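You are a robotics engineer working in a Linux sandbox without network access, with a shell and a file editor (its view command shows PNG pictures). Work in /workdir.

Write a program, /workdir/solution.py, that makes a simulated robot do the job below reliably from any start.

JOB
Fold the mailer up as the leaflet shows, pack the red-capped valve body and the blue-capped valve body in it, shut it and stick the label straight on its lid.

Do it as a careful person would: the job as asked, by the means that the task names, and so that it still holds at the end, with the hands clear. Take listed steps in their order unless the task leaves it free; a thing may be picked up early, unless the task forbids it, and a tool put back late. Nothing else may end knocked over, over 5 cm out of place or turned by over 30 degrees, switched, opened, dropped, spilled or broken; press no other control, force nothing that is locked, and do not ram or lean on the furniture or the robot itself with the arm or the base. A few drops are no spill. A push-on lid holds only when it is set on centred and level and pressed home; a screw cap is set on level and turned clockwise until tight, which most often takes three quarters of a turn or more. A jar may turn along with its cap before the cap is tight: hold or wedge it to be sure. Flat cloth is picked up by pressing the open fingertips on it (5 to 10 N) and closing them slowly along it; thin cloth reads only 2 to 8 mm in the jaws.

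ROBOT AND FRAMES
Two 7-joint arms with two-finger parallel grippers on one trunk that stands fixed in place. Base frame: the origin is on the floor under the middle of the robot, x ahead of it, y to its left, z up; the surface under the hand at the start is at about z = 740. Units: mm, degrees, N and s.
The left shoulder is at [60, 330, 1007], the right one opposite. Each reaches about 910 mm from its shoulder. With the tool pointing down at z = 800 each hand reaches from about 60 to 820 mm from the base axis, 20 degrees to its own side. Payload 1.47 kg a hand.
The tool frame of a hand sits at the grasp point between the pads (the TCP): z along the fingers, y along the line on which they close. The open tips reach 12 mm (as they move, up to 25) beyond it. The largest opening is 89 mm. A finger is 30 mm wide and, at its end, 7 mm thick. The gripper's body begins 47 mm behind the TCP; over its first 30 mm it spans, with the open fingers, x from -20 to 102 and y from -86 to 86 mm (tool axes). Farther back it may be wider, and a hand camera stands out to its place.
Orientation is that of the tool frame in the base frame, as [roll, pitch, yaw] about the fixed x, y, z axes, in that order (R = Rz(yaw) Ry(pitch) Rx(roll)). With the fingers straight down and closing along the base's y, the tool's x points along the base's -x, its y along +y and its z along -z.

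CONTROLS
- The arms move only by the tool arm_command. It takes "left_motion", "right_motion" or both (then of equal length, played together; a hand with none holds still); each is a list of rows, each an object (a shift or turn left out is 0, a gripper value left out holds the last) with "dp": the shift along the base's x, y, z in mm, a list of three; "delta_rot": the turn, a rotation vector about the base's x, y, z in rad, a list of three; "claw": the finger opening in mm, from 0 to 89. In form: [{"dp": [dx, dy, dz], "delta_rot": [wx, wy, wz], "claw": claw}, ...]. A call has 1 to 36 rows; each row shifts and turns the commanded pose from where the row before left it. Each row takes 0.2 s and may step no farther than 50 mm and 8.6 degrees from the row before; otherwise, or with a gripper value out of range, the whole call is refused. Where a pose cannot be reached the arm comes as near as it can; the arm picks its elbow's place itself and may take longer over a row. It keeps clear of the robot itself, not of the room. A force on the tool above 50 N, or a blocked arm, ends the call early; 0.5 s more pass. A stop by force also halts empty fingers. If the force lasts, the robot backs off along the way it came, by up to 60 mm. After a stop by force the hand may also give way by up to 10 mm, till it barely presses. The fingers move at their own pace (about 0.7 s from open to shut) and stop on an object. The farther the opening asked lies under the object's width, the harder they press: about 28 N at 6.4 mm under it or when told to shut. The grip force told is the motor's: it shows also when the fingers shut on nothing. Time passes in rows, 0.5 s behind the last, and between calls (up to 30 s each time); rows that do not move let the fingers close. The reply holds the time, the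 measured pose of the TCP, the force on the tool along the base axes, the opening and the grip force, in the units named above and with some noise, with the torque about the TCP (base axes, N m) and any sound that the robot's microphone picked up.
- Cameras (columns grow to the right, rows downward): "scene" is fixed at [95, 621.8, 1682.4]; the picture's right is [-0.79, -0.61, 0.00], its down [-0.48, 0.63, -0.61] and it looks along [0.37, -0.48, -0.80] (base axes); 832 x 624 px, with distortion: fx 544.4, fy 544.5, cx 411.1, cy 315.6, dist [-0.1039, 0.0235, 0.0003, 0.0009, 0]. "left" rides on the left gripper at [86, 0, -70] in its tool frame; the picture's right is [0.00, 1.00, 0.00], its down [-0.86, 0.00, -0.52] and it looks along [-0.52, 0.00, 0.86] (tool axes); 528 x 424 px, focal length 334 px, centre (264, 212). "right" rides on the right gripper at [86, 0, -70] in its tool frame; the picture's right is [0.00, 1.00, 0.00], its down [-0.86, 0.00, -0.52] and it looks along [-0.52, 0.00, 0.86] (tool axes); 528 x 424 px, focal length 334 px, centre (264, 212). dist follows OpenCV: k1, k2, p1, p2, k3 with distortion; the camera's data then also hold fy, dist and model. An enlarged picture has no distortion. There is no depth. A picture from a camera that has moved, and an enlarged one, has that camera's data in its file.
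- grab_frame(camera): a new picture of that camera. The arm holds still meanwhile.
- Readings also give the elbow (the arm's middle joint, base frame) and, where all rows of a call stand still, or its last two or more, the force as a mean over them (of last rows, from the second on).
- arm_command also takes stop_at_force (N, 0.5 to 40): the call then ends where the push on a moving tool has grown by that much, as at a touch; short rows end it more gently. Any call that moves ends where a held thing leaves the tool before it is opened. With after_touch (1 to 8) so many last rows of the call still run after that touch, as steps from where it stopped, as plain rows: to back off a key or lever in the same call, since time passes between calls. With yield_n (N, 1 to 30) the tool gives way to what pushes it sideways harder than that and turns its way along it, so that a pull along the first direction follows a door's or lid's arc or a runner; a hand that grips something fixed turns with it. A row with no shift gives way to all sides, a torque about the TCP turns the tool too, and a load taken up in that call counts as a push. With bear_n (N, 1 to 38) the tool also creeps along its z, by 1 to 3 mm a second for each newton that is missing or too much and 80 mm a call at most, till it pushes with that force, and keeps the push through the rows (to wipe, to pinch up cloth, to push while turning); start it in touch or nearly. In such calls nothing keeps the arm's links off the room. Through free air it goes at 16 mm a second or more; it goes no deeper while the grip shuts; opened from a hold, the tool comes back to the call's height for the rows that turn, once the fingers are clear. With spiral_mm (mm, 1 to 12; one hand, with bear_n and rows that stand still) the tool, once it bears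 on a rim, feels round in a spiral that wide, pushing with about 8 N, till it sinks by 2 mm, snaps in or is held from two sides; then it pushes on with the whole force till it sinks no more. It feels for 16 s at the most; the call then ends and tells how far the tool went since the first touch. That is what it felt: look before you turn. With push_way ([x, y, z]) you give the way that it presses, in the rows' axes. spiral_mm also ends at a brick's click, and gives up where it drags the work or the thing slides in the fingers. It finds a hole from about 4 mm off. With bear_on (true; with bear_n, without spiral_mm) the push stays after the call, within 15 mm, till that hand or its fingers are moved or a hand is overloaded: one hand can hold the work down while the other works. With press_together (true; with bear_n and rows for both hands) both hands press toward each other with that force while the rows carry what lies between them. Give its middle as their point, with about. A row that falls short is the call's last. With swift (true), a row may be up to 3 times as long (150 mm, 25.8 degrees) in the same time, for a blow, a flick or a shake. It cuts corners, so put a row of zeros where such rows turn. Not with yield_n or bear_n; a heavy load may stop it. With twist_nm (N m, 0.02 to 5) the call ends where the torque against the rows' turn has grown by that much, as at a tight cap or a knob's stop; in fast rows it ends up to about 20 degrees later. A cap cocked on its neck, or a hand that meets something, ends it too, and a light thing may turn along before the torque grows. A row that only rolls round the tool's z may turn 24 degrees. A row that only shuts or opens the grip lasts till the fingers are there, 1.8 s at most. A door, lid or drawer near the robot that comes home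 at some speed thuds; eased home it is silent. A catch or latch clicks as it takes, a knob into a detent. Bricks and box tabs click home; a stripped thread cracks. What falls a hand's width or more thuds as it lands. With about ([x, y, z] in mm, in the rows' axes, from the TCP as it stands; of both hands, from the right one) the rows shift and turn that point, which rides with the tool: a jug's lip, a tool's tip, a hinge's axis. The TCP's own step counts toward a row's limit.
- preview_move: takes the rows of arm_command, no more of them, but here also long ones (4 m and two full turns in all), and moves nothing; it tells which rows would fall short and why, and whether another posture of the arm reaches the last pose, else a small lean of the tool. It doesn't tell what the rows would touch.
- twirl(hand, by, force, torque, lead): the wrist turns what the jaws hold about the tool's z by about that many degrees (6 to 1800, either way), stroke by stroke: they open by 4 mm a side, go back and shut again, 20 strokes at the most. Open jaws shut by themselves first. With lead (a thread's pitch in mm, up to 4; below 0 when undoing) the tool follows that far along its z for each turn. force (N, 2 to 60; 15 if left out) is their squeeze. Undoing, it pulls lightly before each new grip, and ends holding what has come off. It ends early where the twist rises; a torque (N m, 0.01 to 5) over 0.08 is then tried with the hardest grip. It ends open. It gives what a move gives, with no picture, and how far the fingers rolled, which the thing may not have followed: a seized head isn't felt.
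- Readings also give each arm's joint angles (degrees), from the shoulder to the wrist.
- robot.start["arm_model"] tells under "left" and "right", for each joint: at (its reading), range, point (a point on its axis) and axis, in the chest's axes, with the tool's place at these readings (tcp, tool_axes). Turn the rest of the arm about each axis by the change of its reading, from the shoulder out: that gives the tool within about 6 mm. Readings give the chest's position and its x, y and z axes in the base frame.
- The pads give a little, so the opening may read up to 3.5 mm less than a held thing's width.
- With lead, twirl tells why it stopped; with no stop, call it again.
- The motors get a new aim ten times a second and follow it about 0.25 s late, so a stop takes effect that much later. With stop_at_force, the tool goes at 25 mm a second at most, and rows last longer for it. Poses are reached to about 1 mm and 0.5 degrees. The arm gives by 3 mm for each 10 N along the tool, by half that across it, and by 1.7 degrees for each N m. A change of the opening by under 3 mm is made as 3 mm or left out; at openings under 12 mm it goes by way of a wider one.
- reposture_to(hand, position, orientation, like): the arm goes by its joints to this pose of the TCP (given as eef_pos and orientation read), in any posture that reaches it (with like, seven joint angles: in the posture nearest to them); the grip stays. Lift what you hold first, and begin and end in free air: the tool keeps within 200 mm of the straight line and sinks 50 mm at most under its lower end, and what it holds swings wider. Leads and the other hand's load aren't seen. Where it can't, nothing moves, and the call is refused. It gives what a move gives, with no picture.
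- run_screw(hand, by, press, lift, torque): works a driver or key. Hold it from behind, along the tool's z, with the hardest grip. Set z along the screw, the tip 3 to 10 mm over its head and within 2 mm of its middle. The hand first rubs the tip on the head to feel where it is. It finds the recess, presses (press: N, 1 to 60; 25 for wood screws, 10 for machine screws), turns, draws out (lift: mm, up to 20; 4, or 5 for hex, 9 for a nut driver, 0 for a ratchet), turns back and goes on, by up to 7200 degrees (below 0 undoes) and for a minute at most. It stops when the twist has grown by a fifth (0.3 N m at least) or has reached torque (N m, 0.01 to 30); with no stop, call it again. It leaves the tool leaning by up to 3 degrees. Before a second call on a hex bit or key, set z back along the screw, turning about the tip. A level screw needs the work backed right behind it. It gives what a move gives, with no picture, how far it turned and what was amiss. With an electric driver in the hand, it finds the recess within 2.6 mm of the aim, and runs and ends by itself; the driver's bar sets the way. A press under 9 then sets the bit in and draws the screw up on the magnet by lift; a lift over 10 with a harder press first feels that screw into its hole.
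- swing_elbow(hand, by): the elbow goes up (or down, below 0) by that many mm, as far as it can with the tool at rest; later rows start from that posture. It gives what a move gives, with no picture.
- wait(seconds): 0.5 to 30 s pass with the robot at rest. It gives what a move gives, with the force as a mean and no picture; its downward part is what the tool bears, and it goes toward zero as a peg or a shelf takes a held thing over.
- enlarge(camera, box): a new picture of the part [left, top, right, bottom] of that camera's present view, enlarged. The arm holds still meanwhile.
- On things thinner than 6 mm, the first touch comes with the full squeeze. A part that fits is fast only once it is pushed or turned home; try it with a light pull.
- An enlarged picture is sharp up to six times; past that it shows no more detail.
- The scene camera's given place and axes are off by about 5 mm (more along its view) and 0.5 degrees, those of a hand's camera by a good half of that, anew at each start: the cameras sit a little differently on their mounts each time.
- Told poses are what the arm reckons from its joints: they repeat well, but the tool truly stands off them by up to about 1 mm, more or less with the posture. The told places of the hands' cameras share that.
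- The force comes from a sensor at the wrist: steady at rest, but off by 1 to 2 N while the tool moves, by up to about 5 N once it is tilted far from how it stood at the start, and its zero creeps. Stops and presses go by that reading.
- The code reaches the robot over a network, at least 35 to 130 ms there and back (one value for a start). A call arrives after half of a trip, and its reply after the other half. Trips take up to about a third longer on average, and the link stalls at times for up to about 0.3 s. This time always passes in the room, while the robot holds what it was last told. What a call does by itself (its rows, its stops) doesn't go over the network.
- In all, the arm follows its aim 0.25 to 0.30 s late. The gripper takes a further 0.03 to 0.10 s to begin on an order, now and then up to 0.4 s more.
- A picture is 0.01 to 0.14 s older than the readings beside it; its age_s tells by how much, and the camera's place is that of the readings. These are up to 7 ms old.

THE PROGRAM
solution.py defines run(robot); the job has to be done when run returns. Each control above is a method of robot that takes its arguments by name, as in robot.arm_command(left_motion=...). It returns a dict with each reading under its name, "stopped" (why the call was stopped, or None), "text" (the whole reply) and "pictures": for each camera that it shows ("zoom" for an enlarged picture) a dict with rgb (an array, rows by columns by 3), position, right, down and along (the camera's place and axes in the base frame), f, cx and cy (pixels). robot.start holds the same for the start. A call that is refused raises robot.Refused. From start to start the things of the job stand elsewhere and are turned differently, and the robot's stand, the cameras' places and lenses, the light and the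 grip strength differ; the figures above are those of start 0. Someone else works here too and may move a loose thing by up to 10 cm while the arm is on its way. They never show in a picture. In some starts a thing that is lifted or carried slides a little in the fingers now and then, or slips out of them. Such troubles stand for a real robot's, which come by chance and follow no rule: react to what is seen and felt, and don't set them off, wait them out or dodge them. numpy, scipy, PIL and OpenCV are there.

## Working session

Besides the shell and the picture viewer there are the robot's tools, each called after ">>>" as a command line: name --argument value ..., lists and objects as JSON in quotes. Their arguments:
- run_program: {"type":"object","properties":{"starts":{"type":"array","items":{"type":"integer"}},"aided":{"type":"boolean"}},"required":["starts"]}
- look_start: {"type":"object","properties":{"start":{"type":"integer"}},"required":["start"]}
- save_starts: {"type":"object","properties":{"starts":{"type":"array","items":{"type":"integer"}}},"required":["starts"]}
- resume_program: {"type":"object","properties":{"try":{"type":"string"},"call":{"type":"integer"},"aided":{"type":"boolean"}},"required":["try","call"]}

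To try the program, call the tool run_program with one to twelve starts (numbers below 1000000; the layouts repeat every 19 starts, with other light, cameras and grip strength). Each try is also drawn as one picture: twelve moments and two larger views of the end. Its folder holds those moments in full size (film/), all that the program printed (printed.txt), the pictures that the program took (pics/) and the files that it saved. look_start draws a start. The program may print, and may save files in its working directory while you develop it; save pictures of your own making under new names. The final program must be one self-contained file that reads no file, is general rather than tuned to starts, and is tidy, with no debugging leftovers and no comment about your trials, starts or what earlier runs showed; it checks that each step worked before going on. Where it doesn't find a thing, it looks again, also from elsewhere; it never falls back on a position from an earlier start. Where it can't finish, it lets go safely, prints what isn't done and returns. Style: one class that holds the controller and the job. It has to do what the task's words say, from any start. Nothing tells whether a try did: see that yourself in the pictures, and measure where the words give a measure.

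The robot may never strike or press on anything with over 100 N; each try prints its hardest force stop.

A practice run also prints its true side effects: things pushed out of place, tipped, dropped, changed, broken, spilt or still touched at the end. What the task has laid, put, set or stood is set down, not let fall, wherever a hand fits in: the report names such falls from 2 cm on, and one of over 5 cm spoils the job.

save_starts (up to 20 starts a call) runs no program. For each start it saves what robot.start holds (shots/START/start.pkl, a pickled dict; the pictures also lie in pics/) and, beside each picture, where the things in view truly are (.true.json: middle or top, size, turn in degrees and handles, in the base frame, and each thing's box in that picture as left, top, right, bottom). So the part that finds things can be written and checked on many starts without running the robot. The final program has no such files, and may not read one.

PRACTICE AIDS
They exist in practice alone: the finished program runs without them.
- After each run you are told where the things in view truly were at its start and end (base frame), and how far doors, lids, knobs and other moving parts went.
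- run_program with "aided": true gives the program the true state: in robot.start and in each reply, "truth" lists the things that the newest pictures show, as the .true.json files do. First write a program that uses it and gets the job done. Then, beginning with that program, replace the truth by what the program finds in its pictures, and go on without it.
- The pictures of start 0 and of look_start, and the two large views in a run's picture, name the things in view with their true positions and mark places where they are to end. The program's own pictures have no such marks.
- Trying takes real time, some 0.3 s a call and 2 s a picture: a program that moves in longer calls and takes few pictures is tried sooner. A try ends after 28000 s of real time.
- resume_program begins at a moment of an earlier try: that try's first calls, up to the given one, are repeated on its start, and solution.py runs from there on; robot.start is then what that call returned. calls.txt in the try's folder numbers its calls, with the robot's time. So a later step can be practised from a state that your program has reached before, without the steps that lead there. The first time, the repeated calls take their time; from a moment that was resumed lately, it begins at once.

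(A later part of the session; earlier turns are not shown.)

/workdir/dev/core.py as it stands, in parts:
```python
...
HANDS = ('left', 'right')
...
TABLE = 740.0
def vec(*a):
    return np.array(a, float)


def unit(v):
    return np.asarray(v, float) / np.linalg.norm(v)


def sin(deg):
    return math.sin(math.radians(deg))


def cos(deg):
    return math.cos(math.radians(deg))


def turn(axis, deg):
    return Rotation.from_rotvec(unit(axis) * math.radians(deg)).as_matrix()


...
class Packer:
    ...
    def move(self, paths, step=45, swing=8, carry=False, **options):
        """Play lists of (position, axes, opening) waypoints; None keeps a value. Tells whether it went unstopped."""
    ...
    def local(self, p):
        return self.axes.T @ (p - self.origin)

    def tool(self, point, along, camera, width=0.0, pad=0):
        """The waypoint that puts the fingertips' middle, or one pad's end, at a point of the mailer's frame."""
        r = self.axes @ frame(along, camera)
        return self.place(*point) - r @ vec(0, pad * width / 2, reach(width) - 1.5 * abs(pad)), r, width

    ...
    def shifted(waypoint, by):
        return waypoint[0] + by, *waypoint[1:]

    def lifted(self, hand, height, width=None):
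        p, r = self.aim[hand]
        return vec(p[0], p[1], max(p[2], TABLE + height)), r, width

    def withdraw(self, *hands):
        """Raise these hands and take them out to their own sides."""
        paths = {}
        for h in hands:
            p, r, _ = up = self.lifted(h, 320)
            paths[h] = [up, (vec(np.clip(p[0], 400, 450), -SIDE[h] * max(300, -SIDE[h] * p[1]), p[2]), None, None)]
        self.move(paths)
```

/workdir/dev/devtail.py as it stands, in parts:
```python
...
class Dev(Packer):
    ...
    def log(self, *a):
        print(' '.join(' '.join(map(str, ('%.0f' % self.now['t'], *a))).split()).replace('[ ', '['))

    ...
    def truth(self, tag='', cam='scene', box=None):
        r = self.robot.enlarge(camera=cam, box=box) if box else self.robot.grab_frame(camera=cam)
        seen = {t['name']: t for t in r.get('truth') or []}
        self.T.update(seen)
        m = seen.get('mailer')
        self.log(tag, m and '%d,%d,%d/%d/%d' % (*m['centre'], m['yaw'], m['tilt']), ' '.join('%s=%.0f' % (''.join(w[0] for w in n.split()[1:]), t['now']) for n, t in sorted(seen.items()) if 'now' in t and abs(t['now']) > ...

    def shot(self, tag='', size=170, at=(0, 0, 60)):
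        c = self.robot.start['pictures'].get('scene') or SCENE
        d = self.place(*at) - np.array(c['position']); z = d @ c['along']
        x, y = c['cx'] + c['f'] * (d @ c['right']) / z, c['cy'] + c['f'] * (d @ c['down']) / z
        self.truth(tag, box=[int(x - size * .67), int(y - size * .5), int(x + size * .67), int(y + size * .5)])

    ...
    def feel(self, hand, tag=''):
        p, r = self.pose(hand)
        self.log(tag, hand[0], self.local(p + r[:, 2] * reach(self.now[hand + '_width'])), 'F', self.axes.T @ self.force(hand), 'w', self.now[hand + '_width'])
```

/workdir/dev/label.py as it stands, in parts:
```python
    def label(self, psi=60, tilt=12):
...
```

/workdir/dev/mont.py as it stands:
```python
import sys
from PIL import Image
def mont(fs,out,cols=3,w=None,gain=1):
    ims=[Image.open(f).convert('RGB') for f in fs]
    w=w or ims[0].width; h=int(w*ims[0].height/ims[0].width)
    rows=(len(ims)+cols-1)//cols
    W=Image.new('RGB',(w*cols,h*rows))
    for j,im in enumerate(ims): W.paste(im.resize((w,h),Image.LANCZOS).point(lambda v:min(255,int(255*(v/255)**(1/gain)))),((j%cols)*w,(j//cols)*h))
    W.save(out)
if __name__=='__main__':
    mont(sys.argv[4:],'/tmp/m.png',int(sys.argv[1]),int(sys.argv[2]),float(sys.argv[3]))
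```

>>> resume_program --try "051_start0" --call 345 --aided true

```text
start 0: the program ran to its end; ended at 543 s after 19 calls; force stops 0; side effects: fo label is still touched; picture: runs/054_start0/film.png
truly, at the start (base frame, mm): mailer middle [433.0, -18.0, 741.0], turned -91.0 degrees; red-capped valve body middle [501.0, 235.0, 767.0], turned 120.0 degrees; mailer inside top [437.0, -18.0, 743.0], turned -91.0 degrees; blue-capped valve body middle [385.0, 436.0, 767.0], turned 178.0 degrees; label middle [450.0, -371.0, 815.0], turned -93.0 degrees; mailer left inner wall middle [438.0, 209.0, 741.0], turned to -0.0 degrees (shut 90.0, open 0.0); mailer left wall top middle [437.0, 169.0, 741.0], turned to -0.0 degrees (shut 90.0, open 0.0); mailer right outer wall middle [429.0, -164.0, 741.0], turned to -0.0 degrees (shut 90.0, open 0.0); mailer left outer wall middle [436.0, 128.0, 741.0], turned to -0.0 degrees (shut 90.0, open 0.0); mailer right back ear middle [512.0, -145.0, 741.0], turned to 0.0 degrees (shut 90.0, open 0.0); mailer right wall top middle [428.0, -204.0, 741.0], turned to 0.0 degrees (shut 90.0, open 0.0); mailer left front ear middle [353.0, 110.0, 741.0], turned to -0.0 degrees (shut 90.0, open 0.0); mailer right front ear middle [347.0, -141.0, 741.0], turned to -0.0 degrees (shut 90.0, open 0.0); mailer right inner wall middle [427.0, -244.0, 741.0], turned to 0.0 degrees (shut 90.0, open 0.0); mailer left back ear middle [518.0, 106.0, 741.0], turned to 0.0 degrees (shut 90.0, open 0.0); mailer back wall middle [517.0, -20.0, 741.0], turned to -0.0 degrees (shut 90.0, open 0.0)
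truly, at the end (base frame, mm): red-capped valve body middle [526.0, 304.0, 767.0], turned 151.0 degrees; label middle [435.0, -44.0, 828.0], turned -93.0 degrees; mailer right wall top middle [428.0, -126.0, 817.0], turned to 81.5 degrees (shut 90.0, open 0.0); mailer right lid wing middle [432.0, -117.0, 788.0], turned to 92.1 degrees (shut 90.0, open 0.0); mailer right front ear middle [402.0, -124.0, 778.0], turned to 89.4 degrees (shut 90.0, open 0.0); mailer right inner wall middle [428.0, -122.0, 781.0], turned to 97.9 degrees (shut 90.0, open 0.0); mailer right outer wall middle [428.0, -129.0, 779.0], turned to 89.7 degrees (shut 90.0, open 0.0); mailer lid middle [434.0, -21.0, 815.0], turned to 91.5 degrees (shut 90.0, open 0.0); mailer tuck flap middle [390.0, -18.0, 779.0], turned to 88.2 degrees (shut 90.0, open 0.0); mailer front wall middle [387.0, -18.0, 779.0], turned to 89.5 degrees (shut 90.0, open 0.0); mailer back wall middle [479.0, -23.0, 779.0], turned to 90.8 degrees (shut 90.0, open 0.0); mailer left wall top middle [439.0, 84.0, 817.0], turned to 83.4 degrees (shut 90.0, open 0.0); mailer left lid wing middle [442.0, 75.0, 788.0], turned to 91.7 degrees (shut 90.0, open 0.0); mailer left inner wall middle [439.0, 81.0, 781.0], turned to 96.0 degrees (shut 90.0, open 0.0); mailer left outer wall middle [439.0, 88.0, 779.0], turned to 89.7 degrees (shut 90.0, open 0.0); label feeder middle [510.0, -374.0, 777.0], turned -99.0 degrees
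truly, parts that move: mailer left inner wall turns from 90 (shut) to 0 (open) degrees: -0 at the start, -0 to 96.1 on the way, 96 at the end; mailer left wall top turns from 90 (shut) to 0 (open) degrees: -0 at the start, -0 to 83.4 on the way, 83.4 at the end; mailer right outer wall turns from 90 (shut) to 0 (open) degrees: -0 at the start, -0 to 89.7 on the way, 89.7 at the end; mailer left outer wall turns from 90 (shut) to 0 (open) degrees: -0 at the start, -0 to 89.7 on the way, 89.7 at the end; mailer right back ear turns from 90 (shut) to 0 (open) degrees: 0 at the start, 0 to 0 on the way, 0 at the end; mailer right wall top turns from 90 (shut) to 0 (open) degrees: 0 at the start, 0 to 81.5 on the way, 81.5 at the end; mailer left front ear turns from 90 (shut) to 0 (open) degrees: -0 at the start, -0 to -0 on the way, -0 at the end; mailer right front ear turns from 90 (shut) to 0 (open) degrees: -0 at the start, -0 to 89.4 on the way, 89.4 at the end
520 None bw=91 fw=89 llw=92 l=92 rlw=92 tf=88
520 travel right 24 [-22.1 -21.7 -36.4 144.5 60.5 88.7 -36.3]
526 r [365.5 17.4 77.5] F [-0.5 -1.3 6.9] w 0.4
526 None bw=91 fw=89 llw=92 l=92 rlw=92 tf=88
529 r [366.7 17.2 89.7] F [0.3 -0.4 -0.4] w 0.4
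529 None bw=91 fw=89 llw=92 l=92 rlw=92 tf=88
530 r [366.7 16.8 135.1] F [0.1 -0.2 -0.3] w 0.4
530 None bw=91 fw=89 llw=92 l=92 rlw=92 tf=88
530 {'name': 'label', 'centre': [459.0, -370.0, 858.0], 'size': [100.0, 70.0, 0.0], 'yaw': -97.0, 'tilt': 26, 'foot_top_z': [835.0, 881.0]}
534 r [47.6 -25.1 136.4] F [0.4 -0.3 0.1] w 0.4
534 None bw=91 fw=89 llw=92 l=92 rlw=92 tf=88
534 {'name': 'label', 'centre': [432.0, -46.0, 859.0], 'size': [100.0, 70.0, 0.0], 'yaw': -90.0, 'tilt': 26, 'foot_top_z': [835.0, 882.0]}
534 travel left 23 [103.5 -27.4 -63.8 120.8 0.7 52.9 -55. ]
540 None bw=91 fw=89 llw=92 l=92 rlw=92 tf=88
540 {'name': 'label', 'centre': [432.0, -46.0, 859.0], 'size': [100.0, 70.0, 0.0], 'yaw': -90.0, 'tilt': 26, 'foot_top_z': [836.0, 882.0]} [25. 0.3 119. ]
542 r [48. -25.3 92.5] F [0.1 -1. -0.3] w 0.4
542 None bw=91 fw=90 llw=92 l=92 rlw=92 tf=88
542 None bw=91 fw=90 llw=92 l=92 rlw=92 tf=88
542 {'name': 'label', 'centre': [435.0, -44.0, 828.0], 'size': [100.0, 70.0, 0.0], 'yaw': -93.0, 'tilt': 11, 'foot_top_z': [817.0, 838.0]} [22.9 3.2 88. ]
```

```bash
cd /workdir; python3 dev/mont.py 3 600 1.5 $(ls runs/054_start0/pics/*.png | tail -7 | grep -v xx | sed -n '1p;2p;3p;5p;6p;7p')
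```

```text
(no output)
```

View /tmp/m.png

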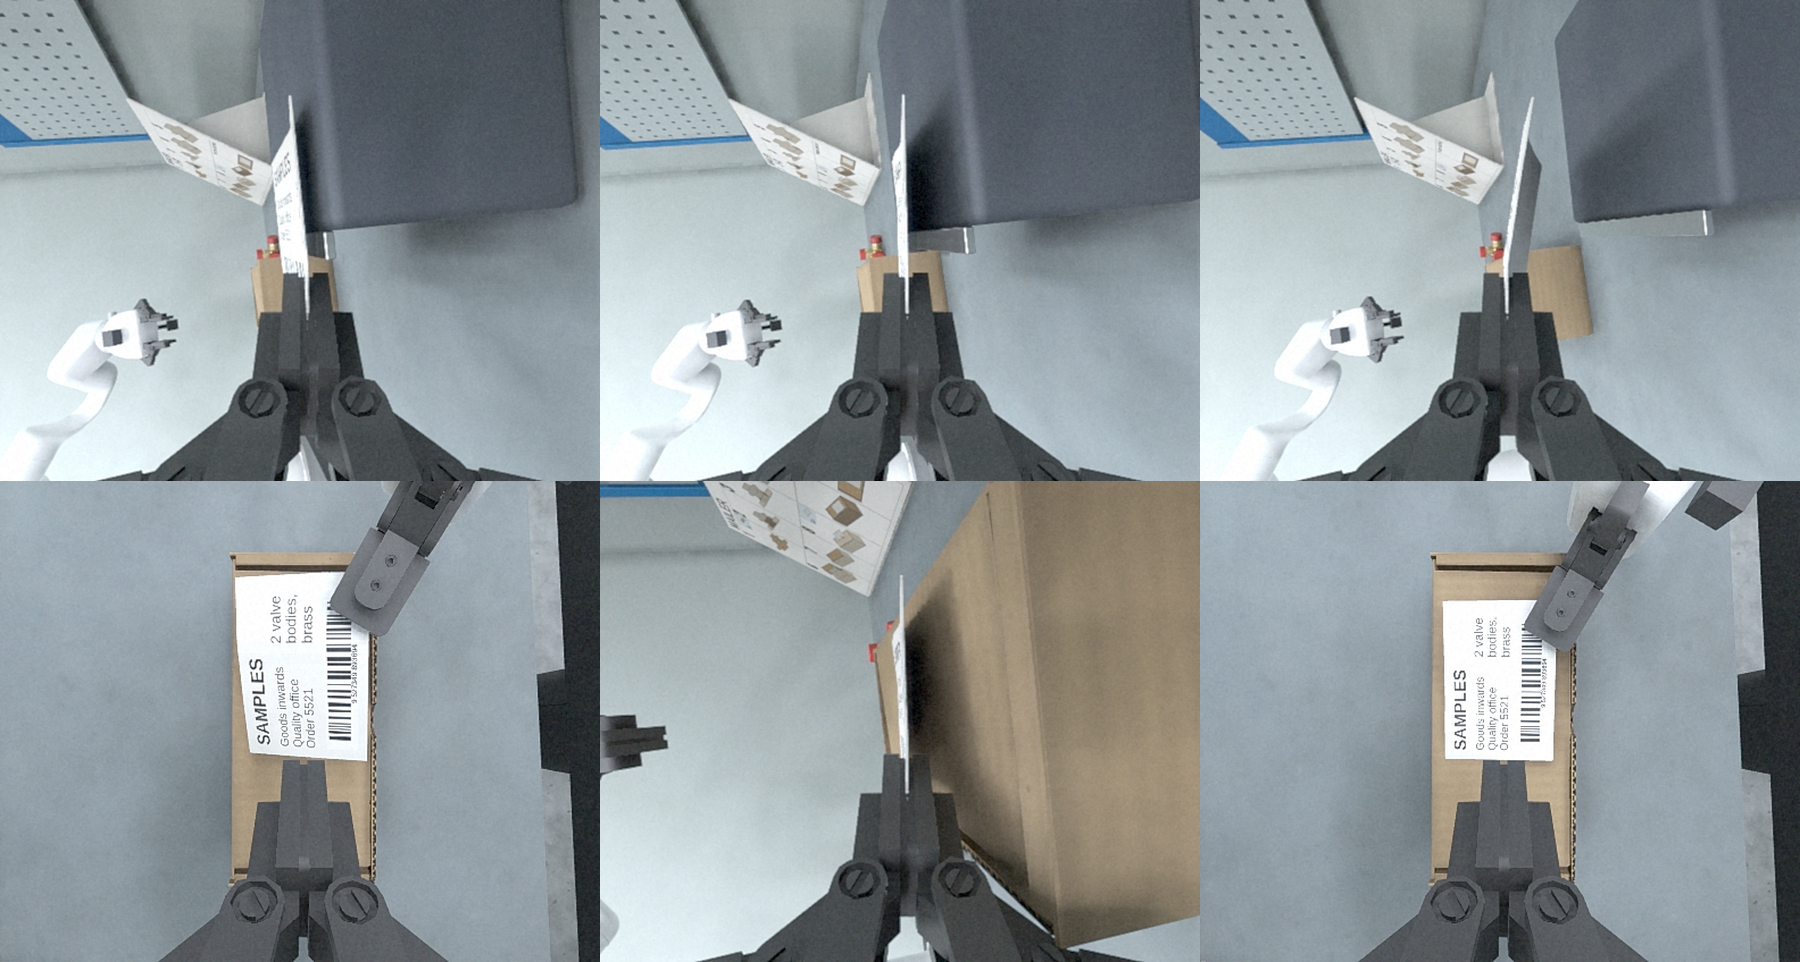

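```bash
cd /workdir; cat >> dev/label.py <<'E'

    def stick(self):
        def state(tag):
            self.truth(tag); t = self.T['label']
            self.log(self.local(vec(*t['centre'])), t['yaw'], t['tilt'], t['foot_top_z']); self.feel('left'); self.feel('right')
        pin = self.tool((-14, 22, 92), (sin(20), 0, -cos(20)), -X)
        self.move({'left': [self.shifted(pin, 80 * Z)]})
        self.move({'left': pin})
        self.move({'left': [(None, None, None)] * 8}, bear_n=5, push_way=(-Z).tolist(), bear_on=True)
        state('pinned')
        p, r = self.aim['right']
        self.move({'right': (p - 8 * Z, r, None)}, step=2, stop_at_force=4, carry=True)
        state('lowered')
        p, r = self.aim['right']
        self.move({'right': [(p + 5 * Z, r, 12)] * 2})
        state('opened')
        back = unit(r[:, 2] * vec(1, 1, 0))
        self.move({'right': [(p + 5 * Z - 12 * back, r, 12)]}, step=3)
        state('half')
        self.move({'right': [(p + 5 * Z - 45 * back, r, 12)]}, step=5)
        state('out')
        self.move({'left': self.lifted('left', 110)}, step=10)
        state('free')
        for u, v in ((19, 2), (50, -18)):
            top = self.tool((u, v, 86), -Z, -X)
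            self.move({'left': [self.shifted(top, 10 * Z), top]})
            self.move({'left': [(None, None, None)] * 7}, bear_n=8)
            state('pressed')
            self.move({'left': self.lifted('left', 90)}, step=10)
        self.withdraw(*HANDS)
        self.shot()
E
cat > dev/e3.py <<'E'


def run(robot):
  try:
    b = Dev(robot); b.quiet = True; b.truth(); b.origin, b.axes = vec(433, -21, TABLE), turn(Z, -93)
    b.stick()
  except (Trouble, robot.Refused) as e: print('TROUBLE', e)
E
dev/mk core.py fold.py lid.py label.py devtail.py const.py e3.py; python3 dev/mock.py 0 | tail -1; tail -1 runs/054_start0/calls.txt
```

```text
23 433,-18,741/-91/0
364 542.5 s grab_frame
```

>>> resume_program --try "054_start0" --call 364 --aided true

```text
start 0: the program ran to its end; ended at 570 s after 25 calls; force stops 0; side effects: none; picture: runs/055_start0/film.png
truly, at the start (base frame, mm): mailer middle [433.0, -18.0, 741.0], turned -91.0 degrees; red-capped valve body middle [501.0, 235.0, 767.0], turned 120.0 degrees; mailer inside top [437.0, -18.0, 743.0], turned -91.0 degrees; blue-capped valve body middle [385.0, 436.0, 767.0], turned 178.0 degrees; label middle [450.0, -371.0, 815.0], turned -93.0 degrees; mailer left inner wall middle [438.0, 209.0, 741.0], turned to -0.0 degrees (shut 90.0, open 0.0); mailer left wall top middle [437.0, 169.0, 741.0], turned to -0.0 degrees (shut 90.0, open 0.0); mailer right outer wall middle [429.0, -164.0, 741.0], turned to -0.0 degrees (shut 90.0, open 0.0); mailer left outer wall middle [436.0, 128.0, 741.0], turned to -0.0 degrees (shut 90.0, open 0.0); mailer right back ear middle [512.0, -145.0, 741.0], turned to 0.0 degrees (shut 90.0, open 0.0); mailer right wall top middle [428.0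, -204.0, 741.0], turned to 0.0 degrees (shut 90.0, open 0.0); mailer left front ear middle [353.0, 110.0, 741.0], turned to -0.0 degrees (shut 90.0, open 0.0); mailer right front ear middle [347.0, -141.0, 741.0], turned to -0.0 degrees (shut 90.0, open 0.0); mailer right inner wall middle [427.0, -244.0, 741.0], turned to 0.0 degrees (shut 90.0, open 0.0); mailer left back ear middle [518.0, 106.0, 741.0], turned to 0.0 degrees (shut 90.0, open 0.0); mailer back wall middle [517.0, -20.0, 741.0], turned to -0.0 degrees (shut 90.0, open 0.0)
truly, at the end (base frame, mm): mailer middle [434.0, -21.0, 741.0], turned -93.0 degrees; red-capped valve body middle [526.0, 304.0, 767.0], turned 151.0 degrees; blue-capped valve body middle [442.0, 16.0, 770.0], turned 89.0 degrees; label middle [407.0, -84.0, 821.0], turned -90.0 degrees; mailer right wall top middle [429.0, -126.0, 817.0], turned to 81.6 degrees (shut 90.0, open 0.0); label feeder middle [510.0, -374.0, 777.0], turned -99.0 degrees; mailer left wall top middle [439.0, 84.0, 817.0], turned to 83.5 degrees (shut 90.0, open 0.0); mailer right lid wing middle [432.0, -117.0, 789.0], turned to 92.1 degrees (shut 90.0, open 0.0); mailer right outer wall middle [429.0, -129.0, 779.0], turned to 89.7 degrees (shut 90.0, open 0.0); mailer right inner wall middle [429.0, -122.0, 781.0], turned to 97.8 degrees (shut 90.0, open 0.0); mailer left lid wing middle [441.0, 75.0, 789.0], turned to 91.7 degrees (shut 90.0, open 0.0); mailer left outer wall middle [439.0, 88.0, 779.0], turned to 89.7 degrees (shut 90.0, open 0.0); mailer left front ear middle [413.0, 86.0, 778.0], turned to 89.4 degrees (shut 90.0, open 0.0); mailer left inner wall middle [439.0, 81.0, 781.0], turned to 95.9 degrees (shut 90.0, open 0.0); mailer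 lid middle [434.0, -21.0, 816.0], turned to 89.1 degrees (shut 90.0, open 0.0); mailer tuck flap middle [390.0, -19.0, 782.0], turned to 90.6 degrees (shut 90.0, open 0.0)
truly, parts that move: mailer left inner wall turns from 90 (shut) to 0 (open) degrees: -0 at the start, -0 to 96.1 on the way, 95.9 at the end; mailer left wall top turns from 90 (shut) to 0 (open) degrees: -0 at the start, -0 to 83.5 on the way, 83.5 at the end; mailer right outer wall turns from 90 (shut) to 0 (open) degrees: -0 at the start, -0 to 89.7 on the way, 89.7 at the end; mailer left outer wall turns from 90 (shut) to 0 (open) degrees: -0 at the start, -0 to 89.7 on the way, 89.7 at the end; mailer right back ear turns from 90 (shut) to 0 (open) degrees: 0 at the start, 0 to 0 on the way, 0 at the end; mailer right wall top turns from 90 (shut) to 0 (open) degrees: 0 at the start, 0 to 81.6 on the way, 81.6 at the end; mailer left front ear turns from 90 (shut) to 0 (open) degrees: -0 at the start, -0 to 89.4 on the way, 89.4 at the end; mailer right front ear turns from 90 (shut) to 0 (open) degrees: -0 at the start, -0 to -0 on the way, -0 at the end
542 None bw=91 fw=90 l=92 rlw=92 tf=88
551 pinned None bw=91 fw=90 llw=92 l=92 rlw=92 tf=88
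551 [22.9 2.2 88. ] -93.0 12 [817.0, 838.0]
551 l [-14.7 22.5 81.5] F [-0.4 -2.6 6.1] w 0.0
551 r [47.9 -25.4 92.9] F [0.3 -0.3 0. ] w 0.4
552 lowered None bw=91 fw=90 llw=92 l=92 rlw=92 tf=88
552 [22.9 2.2 87. ] -93.0 12 [817.0, 837.0]
552 l [-14.7 22.6 81.6] F [0.7 -1.1 3.9] w 0.0
552 r [47.8 -25.5 91.6] F [0.4 -0.6 0.2] w 0.4
553 opened None bw=91 fw=90 llw=92 l=92 rlw=92 tf=88
553 [22.9 2.2 87. ] -93.0 10 [817.0, 837.0]
553 l [-14.8 22.8 81.6] F [0.6 -1.2 5.2] w 0.0
553 r [47.8 -24.6 96.8] F [-0.5 -2.3 1.3] w 11.7
555 half None bw=91 fw=90 llw=92 l=92 rlw=92 tf=88
555 [32.3 -4.3 87. ] -93.0 10 [817.0, 836.0]
555 l [-14.8 22.8 81.6] F [0.6 -1.2 5.4] w 0.0
555 r [56.9 -31.2 96.6] F [0.3 0. 0. ] w 12.1
557 out None bw=91 fw=90 llw=92 l=92 rlw=92 tf=88
557 [61.2 -20.8 86. ] -93.0 11 [816.0, 837.0]
557 l [-14.8 22.9 81.6] F [0.5 -1.2 5.7] w 0.0
557 r [85.2 -48. 96.7] F [0.1 0. -0.2] w 12.1
558 free None bw=91 fw=90 llw=92 l=92 rlw=92 tf=88
558 [61.2 -20.8 86. ] -93.0 11 [816.0, 837.0]
558 l [-14.9 21.6 85.7] F [-0.2 -0.4 -0.5] w 0.0
558 r [85. -47.9 96.6] F [0.1 0. 0. ] w 12.1
562 pressed None bw=91 fw=90 llw=92 l=92 rlw=92 tf=88
562 [61.2 -20.8 87. ] -92.0 16 [816.0, 839.0]
562 l [18.9 1.1 76.1] F [-0.7 -1.7 8.1] w 0.0
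562 r [85. -48. 96.6] F [-0.1 0.2 -0.6] w 12.1
566 pressed None bw=91 fw=89 llw=92 l=92 rlw=92 tf=88
566 [60.3 -22.9 91. ] -91.0 3 [816.0, 847.0]
566 l [49.3 -18. 77.1] F [-1.2 -0.6 7.8] w 0.0
566 r [85. -48.1 96.6] F [0.4 -0.1 -0.6] w 12.1
570 434,-21,741/-93/0 llw=92 l=89 rlw=92 tf=91
```

```bash
cd /workdir; dev/p 140 | grep -v "travel\|None"
```

```text
(no output)
```

```bash
cd /workdir; python3 - <<'E'
import glob
from PIL import Image
fs=sorted(glob.glob('runs/055_start0/pics/*.png'))[-9:]
print(fs)
W=Image.new('RGB',(1500,1200))
for j,f in enumerate(fs):
    im=Image.open(f).convert('RGB')
    if 'scene' in f: im=im.crop((400,230,550,350))
    W.paste(im.resize((500,400),Image.LANCZOS),((j%3)*500,(j//3)*400))
W.save('/tmp/m.png')
E
```

```text
['runs/055_start0/pics/424_scene.png', 'runs/055_start0/pics/426_scene.png', 'runs/055_start0/pics/428_scene.png', 'runs/055_start0/pics/430_scene.png', 'runs/055_start0/pics/432_scene.png', 'runs/055_start0/pics/434_scene.png', 'runs/055_start0/pics/437_scene.png', 'runs/055_start0/pics/441_scene.png', 'runs/055_start0/pics/444_zoom.png']
```

View /tmp/m.png

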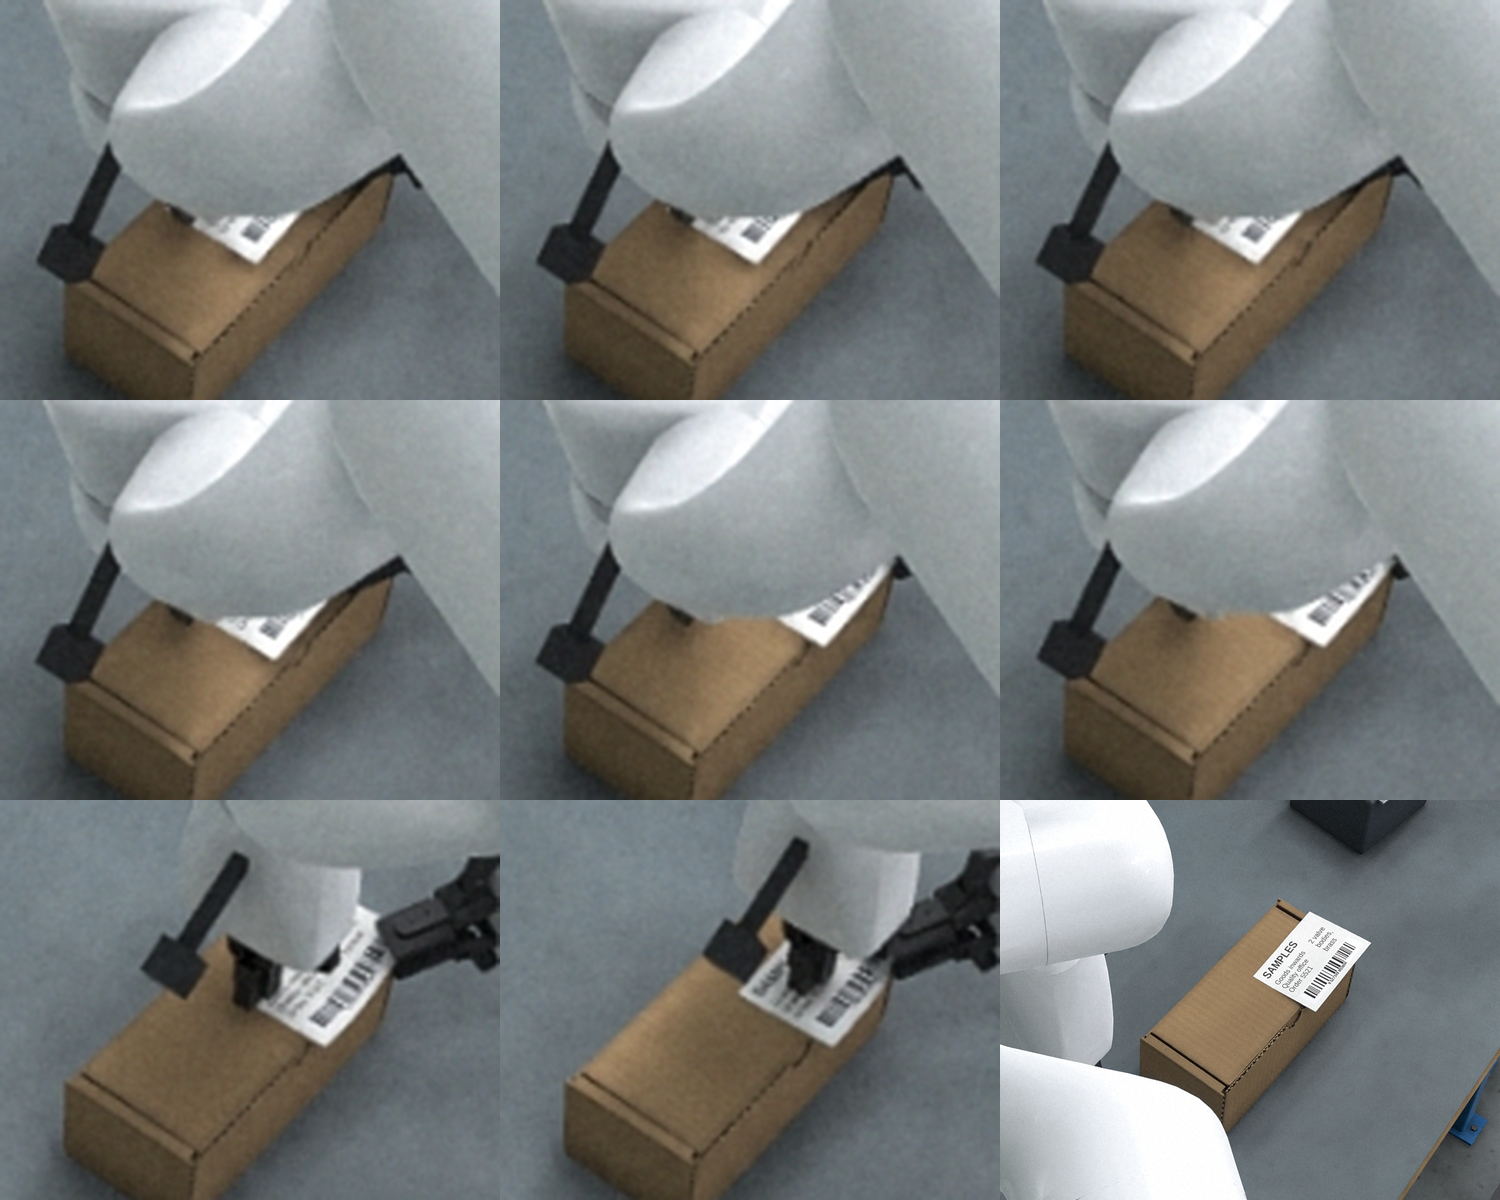

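```bash
cd /workdir; python3 - <<'E'
s=open('dev/label.py').read()
s=s.replace("pin = self.tool((-14, 22, 92), (sin(20), 0, -cos(20)), -X)","pin = self.tool((-2, 8, 96), -Z, -X)")
s=s.replace("[(None, None, None)] * 8}, bear_n=5,","[(None, None, None)] * 12}, bear_n=8,")
s=s.replace("""        p, r = self.aim['right']
        self.move({'right': (p - 8 * Z, r, None)}, step=2, stop_at_force=4, carry=True)
        state('lowered')
""","")
s=s.replace("self.truth(tag); t = self.T['label']","self.truth(tag, 'right'); t = self.T['label']")
s=s.replace("for u, v in ((19, 2), (50, -18)):","for u, v in ((25, 2), (55, 2)):")
s=s.replace("        self.move({'left': self.lifted('left', 110)}, step=10)\n","        self.move({'right': [(p + 5 * Z - 110 * back, r, 12)]}, step=15)\n        self.move({'left': self.lifted('left', 110)}, step=10)\n")
open('dev/label.py','w').write(s)
E
dev/mk core.py fold.py lid.py label.py devtail.py const.py e3.py; python3 dev/mock.py 0 | tail -1
```

```text
23 433,-18,741/-91/0
```

>>> resume_program --try "054_start0" --call 364 --aided true

```text
start 0: the program ran to its end; ended at 559 s after 12 calls; force stops 0; side effects: fo label is still touched; picture: runs/056_start0/film.png
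truly, at the start (base frame, mm): mailer middle [433.0, -18.0, 741.0], turned -91.0 degrees; red-capped valve body middle [501.0, 235.0, 767.0], turned 120.0 degrees; mailer inside top [437.0, -18.0, 743.0], turned -91.0 degrees; blue-capped valve body middle [385.0, 436.0, 767.0], turned 178.0 degrees; label middle [450.0, -371.0, 815.0], turned -93.0 degrees; mailer left inner wall middle [438.0, 209.0, 741.0], turned to -0.0 degrees (shut 90.0, open 0.0); mailer left wall top middle [437.0, 169.0, 741.0], turned to -0.0 degrees (shut 90.0, open 0.0); mailer right outer wall middle [429.0, -164.0, 741.0], turned to -0.0 degrees (shut 90.0, open 0.0); mailer left outer wall middle [436.0, 128.0, 741.0], turned to -0.0 degrees (shut 90.0, open 0.0); mailer right back ear middle [512.0, -145.0, 741.0], turned to 0.0 degrees (shut 90.0, open 0.0); mailer right wall top middle [428.0, -204.0, 741.0], turned to 0.0 degrees (shut 90.0, open 0.0); mailer left front ear middle [353.0, 110.0, 741.0], turned to -0.0 degrees (shut 90.0, open 0.0); mailer right front ear middle [347.0, -141.0, 741.0], turned to -0.0 degrees (shut 90.0, open 0.0); mailer right inner wall middle [427.0, -244.0, 741.0], turned to 0.0 degrees (shut 90.0, open 0.0); mailer left back ear middle [518.0, 106.0, 741.0], turned to 0.0 degrees (shut 90.0, open 0.0); mailer back wall middle [517.0, -20.0, 741.0], turned to -0.0 degrees (shut 90.0, open 0.0)
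truly, at the end (base frame, mm): mailer middle [434.0, -21.0, 741.0], turned -93.0 degrees; red-capped valve body middle [526.0, 304.0, 767.0], turned 151.0 degrees; label middle [435.0, -46.0, 817.0], turned -93.0 degrees; mailer lid middle [435.0, -21.0, 815.0], turned to 91.5 degrees (shut 90.0, open 0.0); mailer back wall middle [480.0, -23.0, 779.0], turned to 90.8 degrees (shut 90.0, open 0.0); mailer tuck flap middle [390.0, -19.0, 779.0], turned to 88.2 degrees (shut 90.0, open 0.0); mailer front wall middle [387.0, -18.0, 779.0], turned to 89.5 degrees (shut 90.0, open 0.0); mailer right wall top middle [429.0, -126.0, 817.0], turned to 81.6 degrees (shut 90.0, open 0.0); mailer right outer wall middle [429.0, -129.0, 779.0], turned to 89.7 degrees (shut 90.0, open 0.0); mailer right inner wall middle [429.0, -122.0, 781.0], turned to 97.8 degrees (shut 90.0, open 0.0); mailer right lid wing middle [433.0, -117.0, 788.0], turned to 92.1 degrees (shut 90.0, open 0.0); mailer left wall top middle [439.0, 84.0, 817.0], turned to 83.5 degrees (shut 90.0, open 0.0); mailer left lid wing middle [442.0, 75.0, 788.0], turned to 91.7 degrees (shut 90.0, open 0.0); mailer left inner wall middle [439.0, 81.0, 781.0], turned to 95.9 degrees (shut 90.0, open 0.0); mailer left outer wall middle [439.0, 88.0, 779.0], turned to 89.7 degrees (shut 90.0, open 0.0); label feeder middle [510.0, -374.0, 777.0], turned -99.0 degrees
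truly, parts that move: mailer left inner wall turns from 90 (shut) to 0 (open) degrees: -0 at the start, -0 to 96.1 on the way, 95.9 at the end; mailer left wall top turns from 90 (shut) to 0 (open) degrees: -0 at the start, -0 to 83.5 on the way, 83.5 at the end; mailer right outer wall turns from 90 (shut) to 0 (open) degrees: -0 at the start, -0 to 89.7 on the way, 89.7 at the end; mailer left outer wall turns from 90 (shut) to 0 (open) degrees: -0 at the start, -0 to 89.7 on the way, 89.7 at the end; mailer right back ear turns from 90 (shut) to 0 (open) degrees: 0 at the start, 0 to 0 on the way, 0 at the end; mailer right wall top turns from 90 (shut) to 0 (open) degrees: 0 at the start, 0 to 81.6 on the way, 81.6 at the end; mailer left front ear turns from 90 (shut) to 0 (open) degrees: -0 at the start, -0 to -0 on the way, -0 at the end; mailer right front ear turns from 90 (shut) to 0 (open) degrees: -0 at the start, -0 to -0 on the way, -0 at the end
542 None bw=91 fw=90 l=92 rlw=92 tf=88
552 pinned None bw=91 fw=90 l=92 rlw=92 tf=88
552 [22.9 2.2 87. ] -93.0 22 [816.0, 838.0]
552 l [-1.2 9.4 78.9] F [-1.2 -1.6 7.5] w 0.0
552 r [48.1 -25.2 92.5] F [0.6 -0.2 -1.9] w 0.4
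554 opened None bw=91 fw=90 l=92 rlw=92 tf=88
554 [20.9 3.1 90. ] -93.0 2 [815.0, 845.0]
554 l [-1.3 9.4 76.4] F [-2.6 -2.7 8.9] w 0.0
554 r [47. -24.8 97.5] F [0.4 -0.2 -0.7] w 12.1
555 half None bw=91 fw=90 l=92 rlw=92 tf=88
555 [22.9 3.2 86. ] -93.0 2 [815.0, 837.0]
555 l [-1.4 9.5 76.4] F [-1.7 -2.2 7.2] w 0.0
555 r [57.2 -30.8 97.9] F [0.2 -0.3 -0.1] w 12.1
557 out 434,-21,741/-93/0 bw=91 fw=90 l=92 rlw=92 tf=88
557 [24.9 3.3 77. ] -93.0 2 [815.0, 819.0]
557 l [-1.3 9.5 76.4] F [-2.7 -2.5 8.6] w 0.0
557 r [84.9 -48. 97.5] F [0. -0.1 -0.4] w 12.1
559 right hand out of reach, approached as far as the arm can: row 4 (row 4: the arm would meet the robot's body; short by 7.0 mm and |stopped in row 4 (right hand): the arm was blocked (arm near the robot's body); the commanded pose is now the measured one
TROUBLE force
```

```bash
cd /workdir; for r in runs/03[2-9]* runs/04[0-3]*; do echo "== $r $(head -1 $r/calls.txt | cut -c1-80) .. $(tail -1 $r/calls.txt)"; sed -n '/^def run/,$p' $r/solution.py | tail -n +3 | head -8 | cut -c1-210; done | head -90
```

```text
== runs/032_start0 1 1.8 s arm_command .. 91 119.3 s grab_frame
    b = Dev(robot); b.origin, b.axes = vec(437, -19, TABLE), turn(Z, -91)
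    b.back_wall()
  except (Trouble, robot.Refused) as e: print('TROUBLE', e)
== runs/033_start0 1 2.5 s arm_command .. 12 13.9 s enlarge
    b = Dev(robot); c = robot.start['pictures']['scene']
    b.move({'left': (vec(250, 560, 1000), None, None)})
    p = vec(470, 60, 900); view = unit(p + vec(0, -60, 60) - c['position'])
    z = unit(np.cross(view, np.cross(vec(0.3, 1, -0.6), view)))
    out = []
    for k, (x, w) in enumerate(((np.cross(z, view), 0), (-view, 0), (-view, 45), (-view, 89))):
        r = frame(z, x)
        b.travel('right', [(p, r, w)])
== runs/034_start0 1 1.6 s arm_command .. 81 120.0 s grab_frame
    b = Dev(robot); b.withdraw('left','right'); b.truth(); b.true_frame()
    b.drag('right', 410, -10, -90); b.truth('dragged'); b.true_frame()
    b.front_wall(); b.true_frame()
    b.back_wall()
  except (Trouble, robot.Refused) as e: print('TROUBLE', e)
== runs/035_start0 1 1.6 s arm_command .. 200 279.9 s arm_command
    b = Dev(robot); b.withdraw('left','right'); b.truth(); b.true_frame()
    b.drag('right', *AT); b.truth('dragged'); b.true_frame()
    b.front_wall(); b.true_frame()
    b.back_wall()
    b.let_go('left'); b.truth('free'); b.true_frame()
    b.hold_front('left'); b.ears('right'); b.let_go('left'); b.withdraw('left')
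    grip = b.hold_front('right'); b.ears('left'); b.side('left', grip); b.withdraw('left'); b.let_go('right'); b.withdraw('right')
    grip = b.hold_front('left'); b.side('right', grip); b.withdraw('right'); b.let_go('left'); b.withdraw('left')
== runs/036_start0 1 1.6 s arm_command .. 53 81.2 s arm_command
    b = Dev(robot); b.withdraw('left','right'); b.truth(); b.truth('', 'left'); b.true_frame()
    b.park('red-capped valve body', 510, 430); b.withdraw('left')
    b.drag('right', *AT); b.truth('dragged'); b.true_frame()
    b.front_wall(); b.true_frame()
    b.back_wall()
    b.let_go('left'); b.withdraw('left'); b.truth('free'); b.true_frame()
    b.square_front(); b.true_frame()
    b.hold_front('left'); b.ears('right'); b.withdraw('right'); b.let_go('left'); b.withdraw('left'); b.truth(); b.true_frame()
== runs/037_start0 1 1.6 s arm_command .. 51 79.6 s arm_command
    b = Dev(robot); b.truth(); b.true_frame()
    b.front_wall(); b.true_frame()
    b.back_wall()
    b.let_go('left'); b.withdraw('left'); b.truth('free'); b.true_frame()
    b.square_front(); b.true_frame()
    b.hold_front('left'); b.ears('right'); b.withdraw('right'); b.let_go('left'); b.withdraw('left'); b.truth(); b.true_frame()
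    grip = b.hold_front('right'); b.ears('left'); b.side('left', grip); b.withdraw('left'); b.let_go('right'); b.withdraw('right'); b.truth(); b.true_frame()
    grip = b.hold_front('left'); b.side('right', grip); b.withdraw('right'); b.let_go('left'); b.withdraw('left')
== runs/038_start0 1 1.6 s arm_command .. 65 84.1 s arm_command
    b = Dev(robot); b.truth(); b.true_frame()
    b.front_wall(); b.true_frame()
    b.back_wall()
    b.let_go('left'); b.withdraw('left'); b.truth('free'); b.true_frame()
    b.square_front(); b.true_frame()
    b.hold_front('left'); b.ears('right'); b.withdraw('right'); b.let_go('left'); b.withdraw('left'); b.truth(); b.true_frame()
    grip = b.hold_front('right'); b.ears('left'); b.side('left', grip); b.withdraw('left'); b.let_go('right'); b.withdraw('right'); b.truth(); b.true_frame()
    grip = b.hold_front('left'); b.side('right', grip); b.withdraw('right'); b.let_go('left'); b.withdraw('left')
== runs/039_start0 1 1.6 s arm_command .. 32 50.9 s arm_command
    b = Dev(robot); b.truth(); b.true_frame()
    b.front_wall(); b.true_frame()
    b.back_wall()
    b.let_go('left'); b.withdraw('left'); b.truth('free'); b.true_frame()
    b.square_front(); b.true_frame()
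    b.hold_front('left'); b.ears('right'); b.withdraw('right'); b.let_go('left'); b.withdraw('left'); b.truth(); b.true_frame()
    grip = b.hold_front('right'); b.ears('left'); b.side('left', grip); b.withdraw('left'); b.let_go('right'); b.withdraw('right'); b.truth(); b.true_frame()
    grip = b.hold_front('left'); b.side('right', grip); b.withdraw('right'); b.let_go('left'); b.withdraw('left')
== runs/040_start0 1 1.6 s arm_command .. 94 157.5 s arm_command
    b = Dev(robot); b.truth(); b.true_frame()
    b.front_wall(); b.true_frame()
    b.back_wall()
    b.let_go('left'); b.withdraw('left'); b.truth('free'); b.true_frame()
    b.square_front(); b.true_frame()
    b.hold_front('left'); b.ears('right'); b.withdraw('right'); b.let_go('left'); b.withdraw('left'); b.truth(); b.true_frame()
    grip = b.hold_front('right'); b.ears('left'); b.side('left', grip); b.withdraw('left'); b.let_go('right'); b.withdraw('right'); b.truth(); b.true_frame()
    grip = b.hold_front('left'); b.side('right', grip); b.withdraw('right'); b.let_go('left'); b.withdraw('left')
== runs/041_start0 1 1.6 s arm_command .. 167 246.0 s arm_command
    b = Dev(robot); b.withdraw('left'); b.truth(); b.truth('', 'left'); b.true_frame()
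    b.park('red-capped valve body', 510, 430); b.withdraw('left'); b.truth(); b.true_frame()
    b.hold_front('left'); b.ears('right'); b.withdraw('right'); b.let_go('left'); b.withdraw('left'); b.truth(); b.true_frame()
    grip = b.hold_front('right'); b.ears('left'); b.side('left', grip); b.withdraw('left'); b.let_go('right'); b.withdraw('right'); b.truth(); b.true_frame()
    grip = b.hold_front('left'); b.side('right', grip); b.withdraw('right'); b.let_go('left'); b.withdraw('left')
  except (Trouble, robot.Refused) as e: print('TROUBLE', e)
== runs/042_start0 1 1.6 s arm_command .. 222 313.6 s enlarge
    b = Dev(robot); b.truth(); b.true_frame()
    b.tuck_side('left'); b.withdraw('left'); b.let_go('right'); b.withdraw('right'); b.truth(); b.truth('', 'right'); b.true_frame()
    grip = b.hold_front('left'); b.side('right', grip); b.withdraw('right'); b.let_go('left'); b.withdraw('left'); b.shot()
  except (Trouble, robot.Refused) as e: print('TROUBLE', e)
== runs/043_start0 1 1.6 s arm_command .. 331 482.5 s enlarge
    b = Dev(robot); b.truth(); b.true_frame()
    b.seat_tab('right'); b.withdraw('right'); b.truth(); b.true_frame()
    b.pack('red-capped valve body', 43); b.pack('blue-capped valve body', -43); b.withdraw('left'); b.shot(); b.true_frame()
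    b.hold_corner('right'); b.tuck('left'); b.wing('left'); b.withdraw('left'); b.let_go('right'); b.withdraw('right'); b.shot(); b.true_frame()
```

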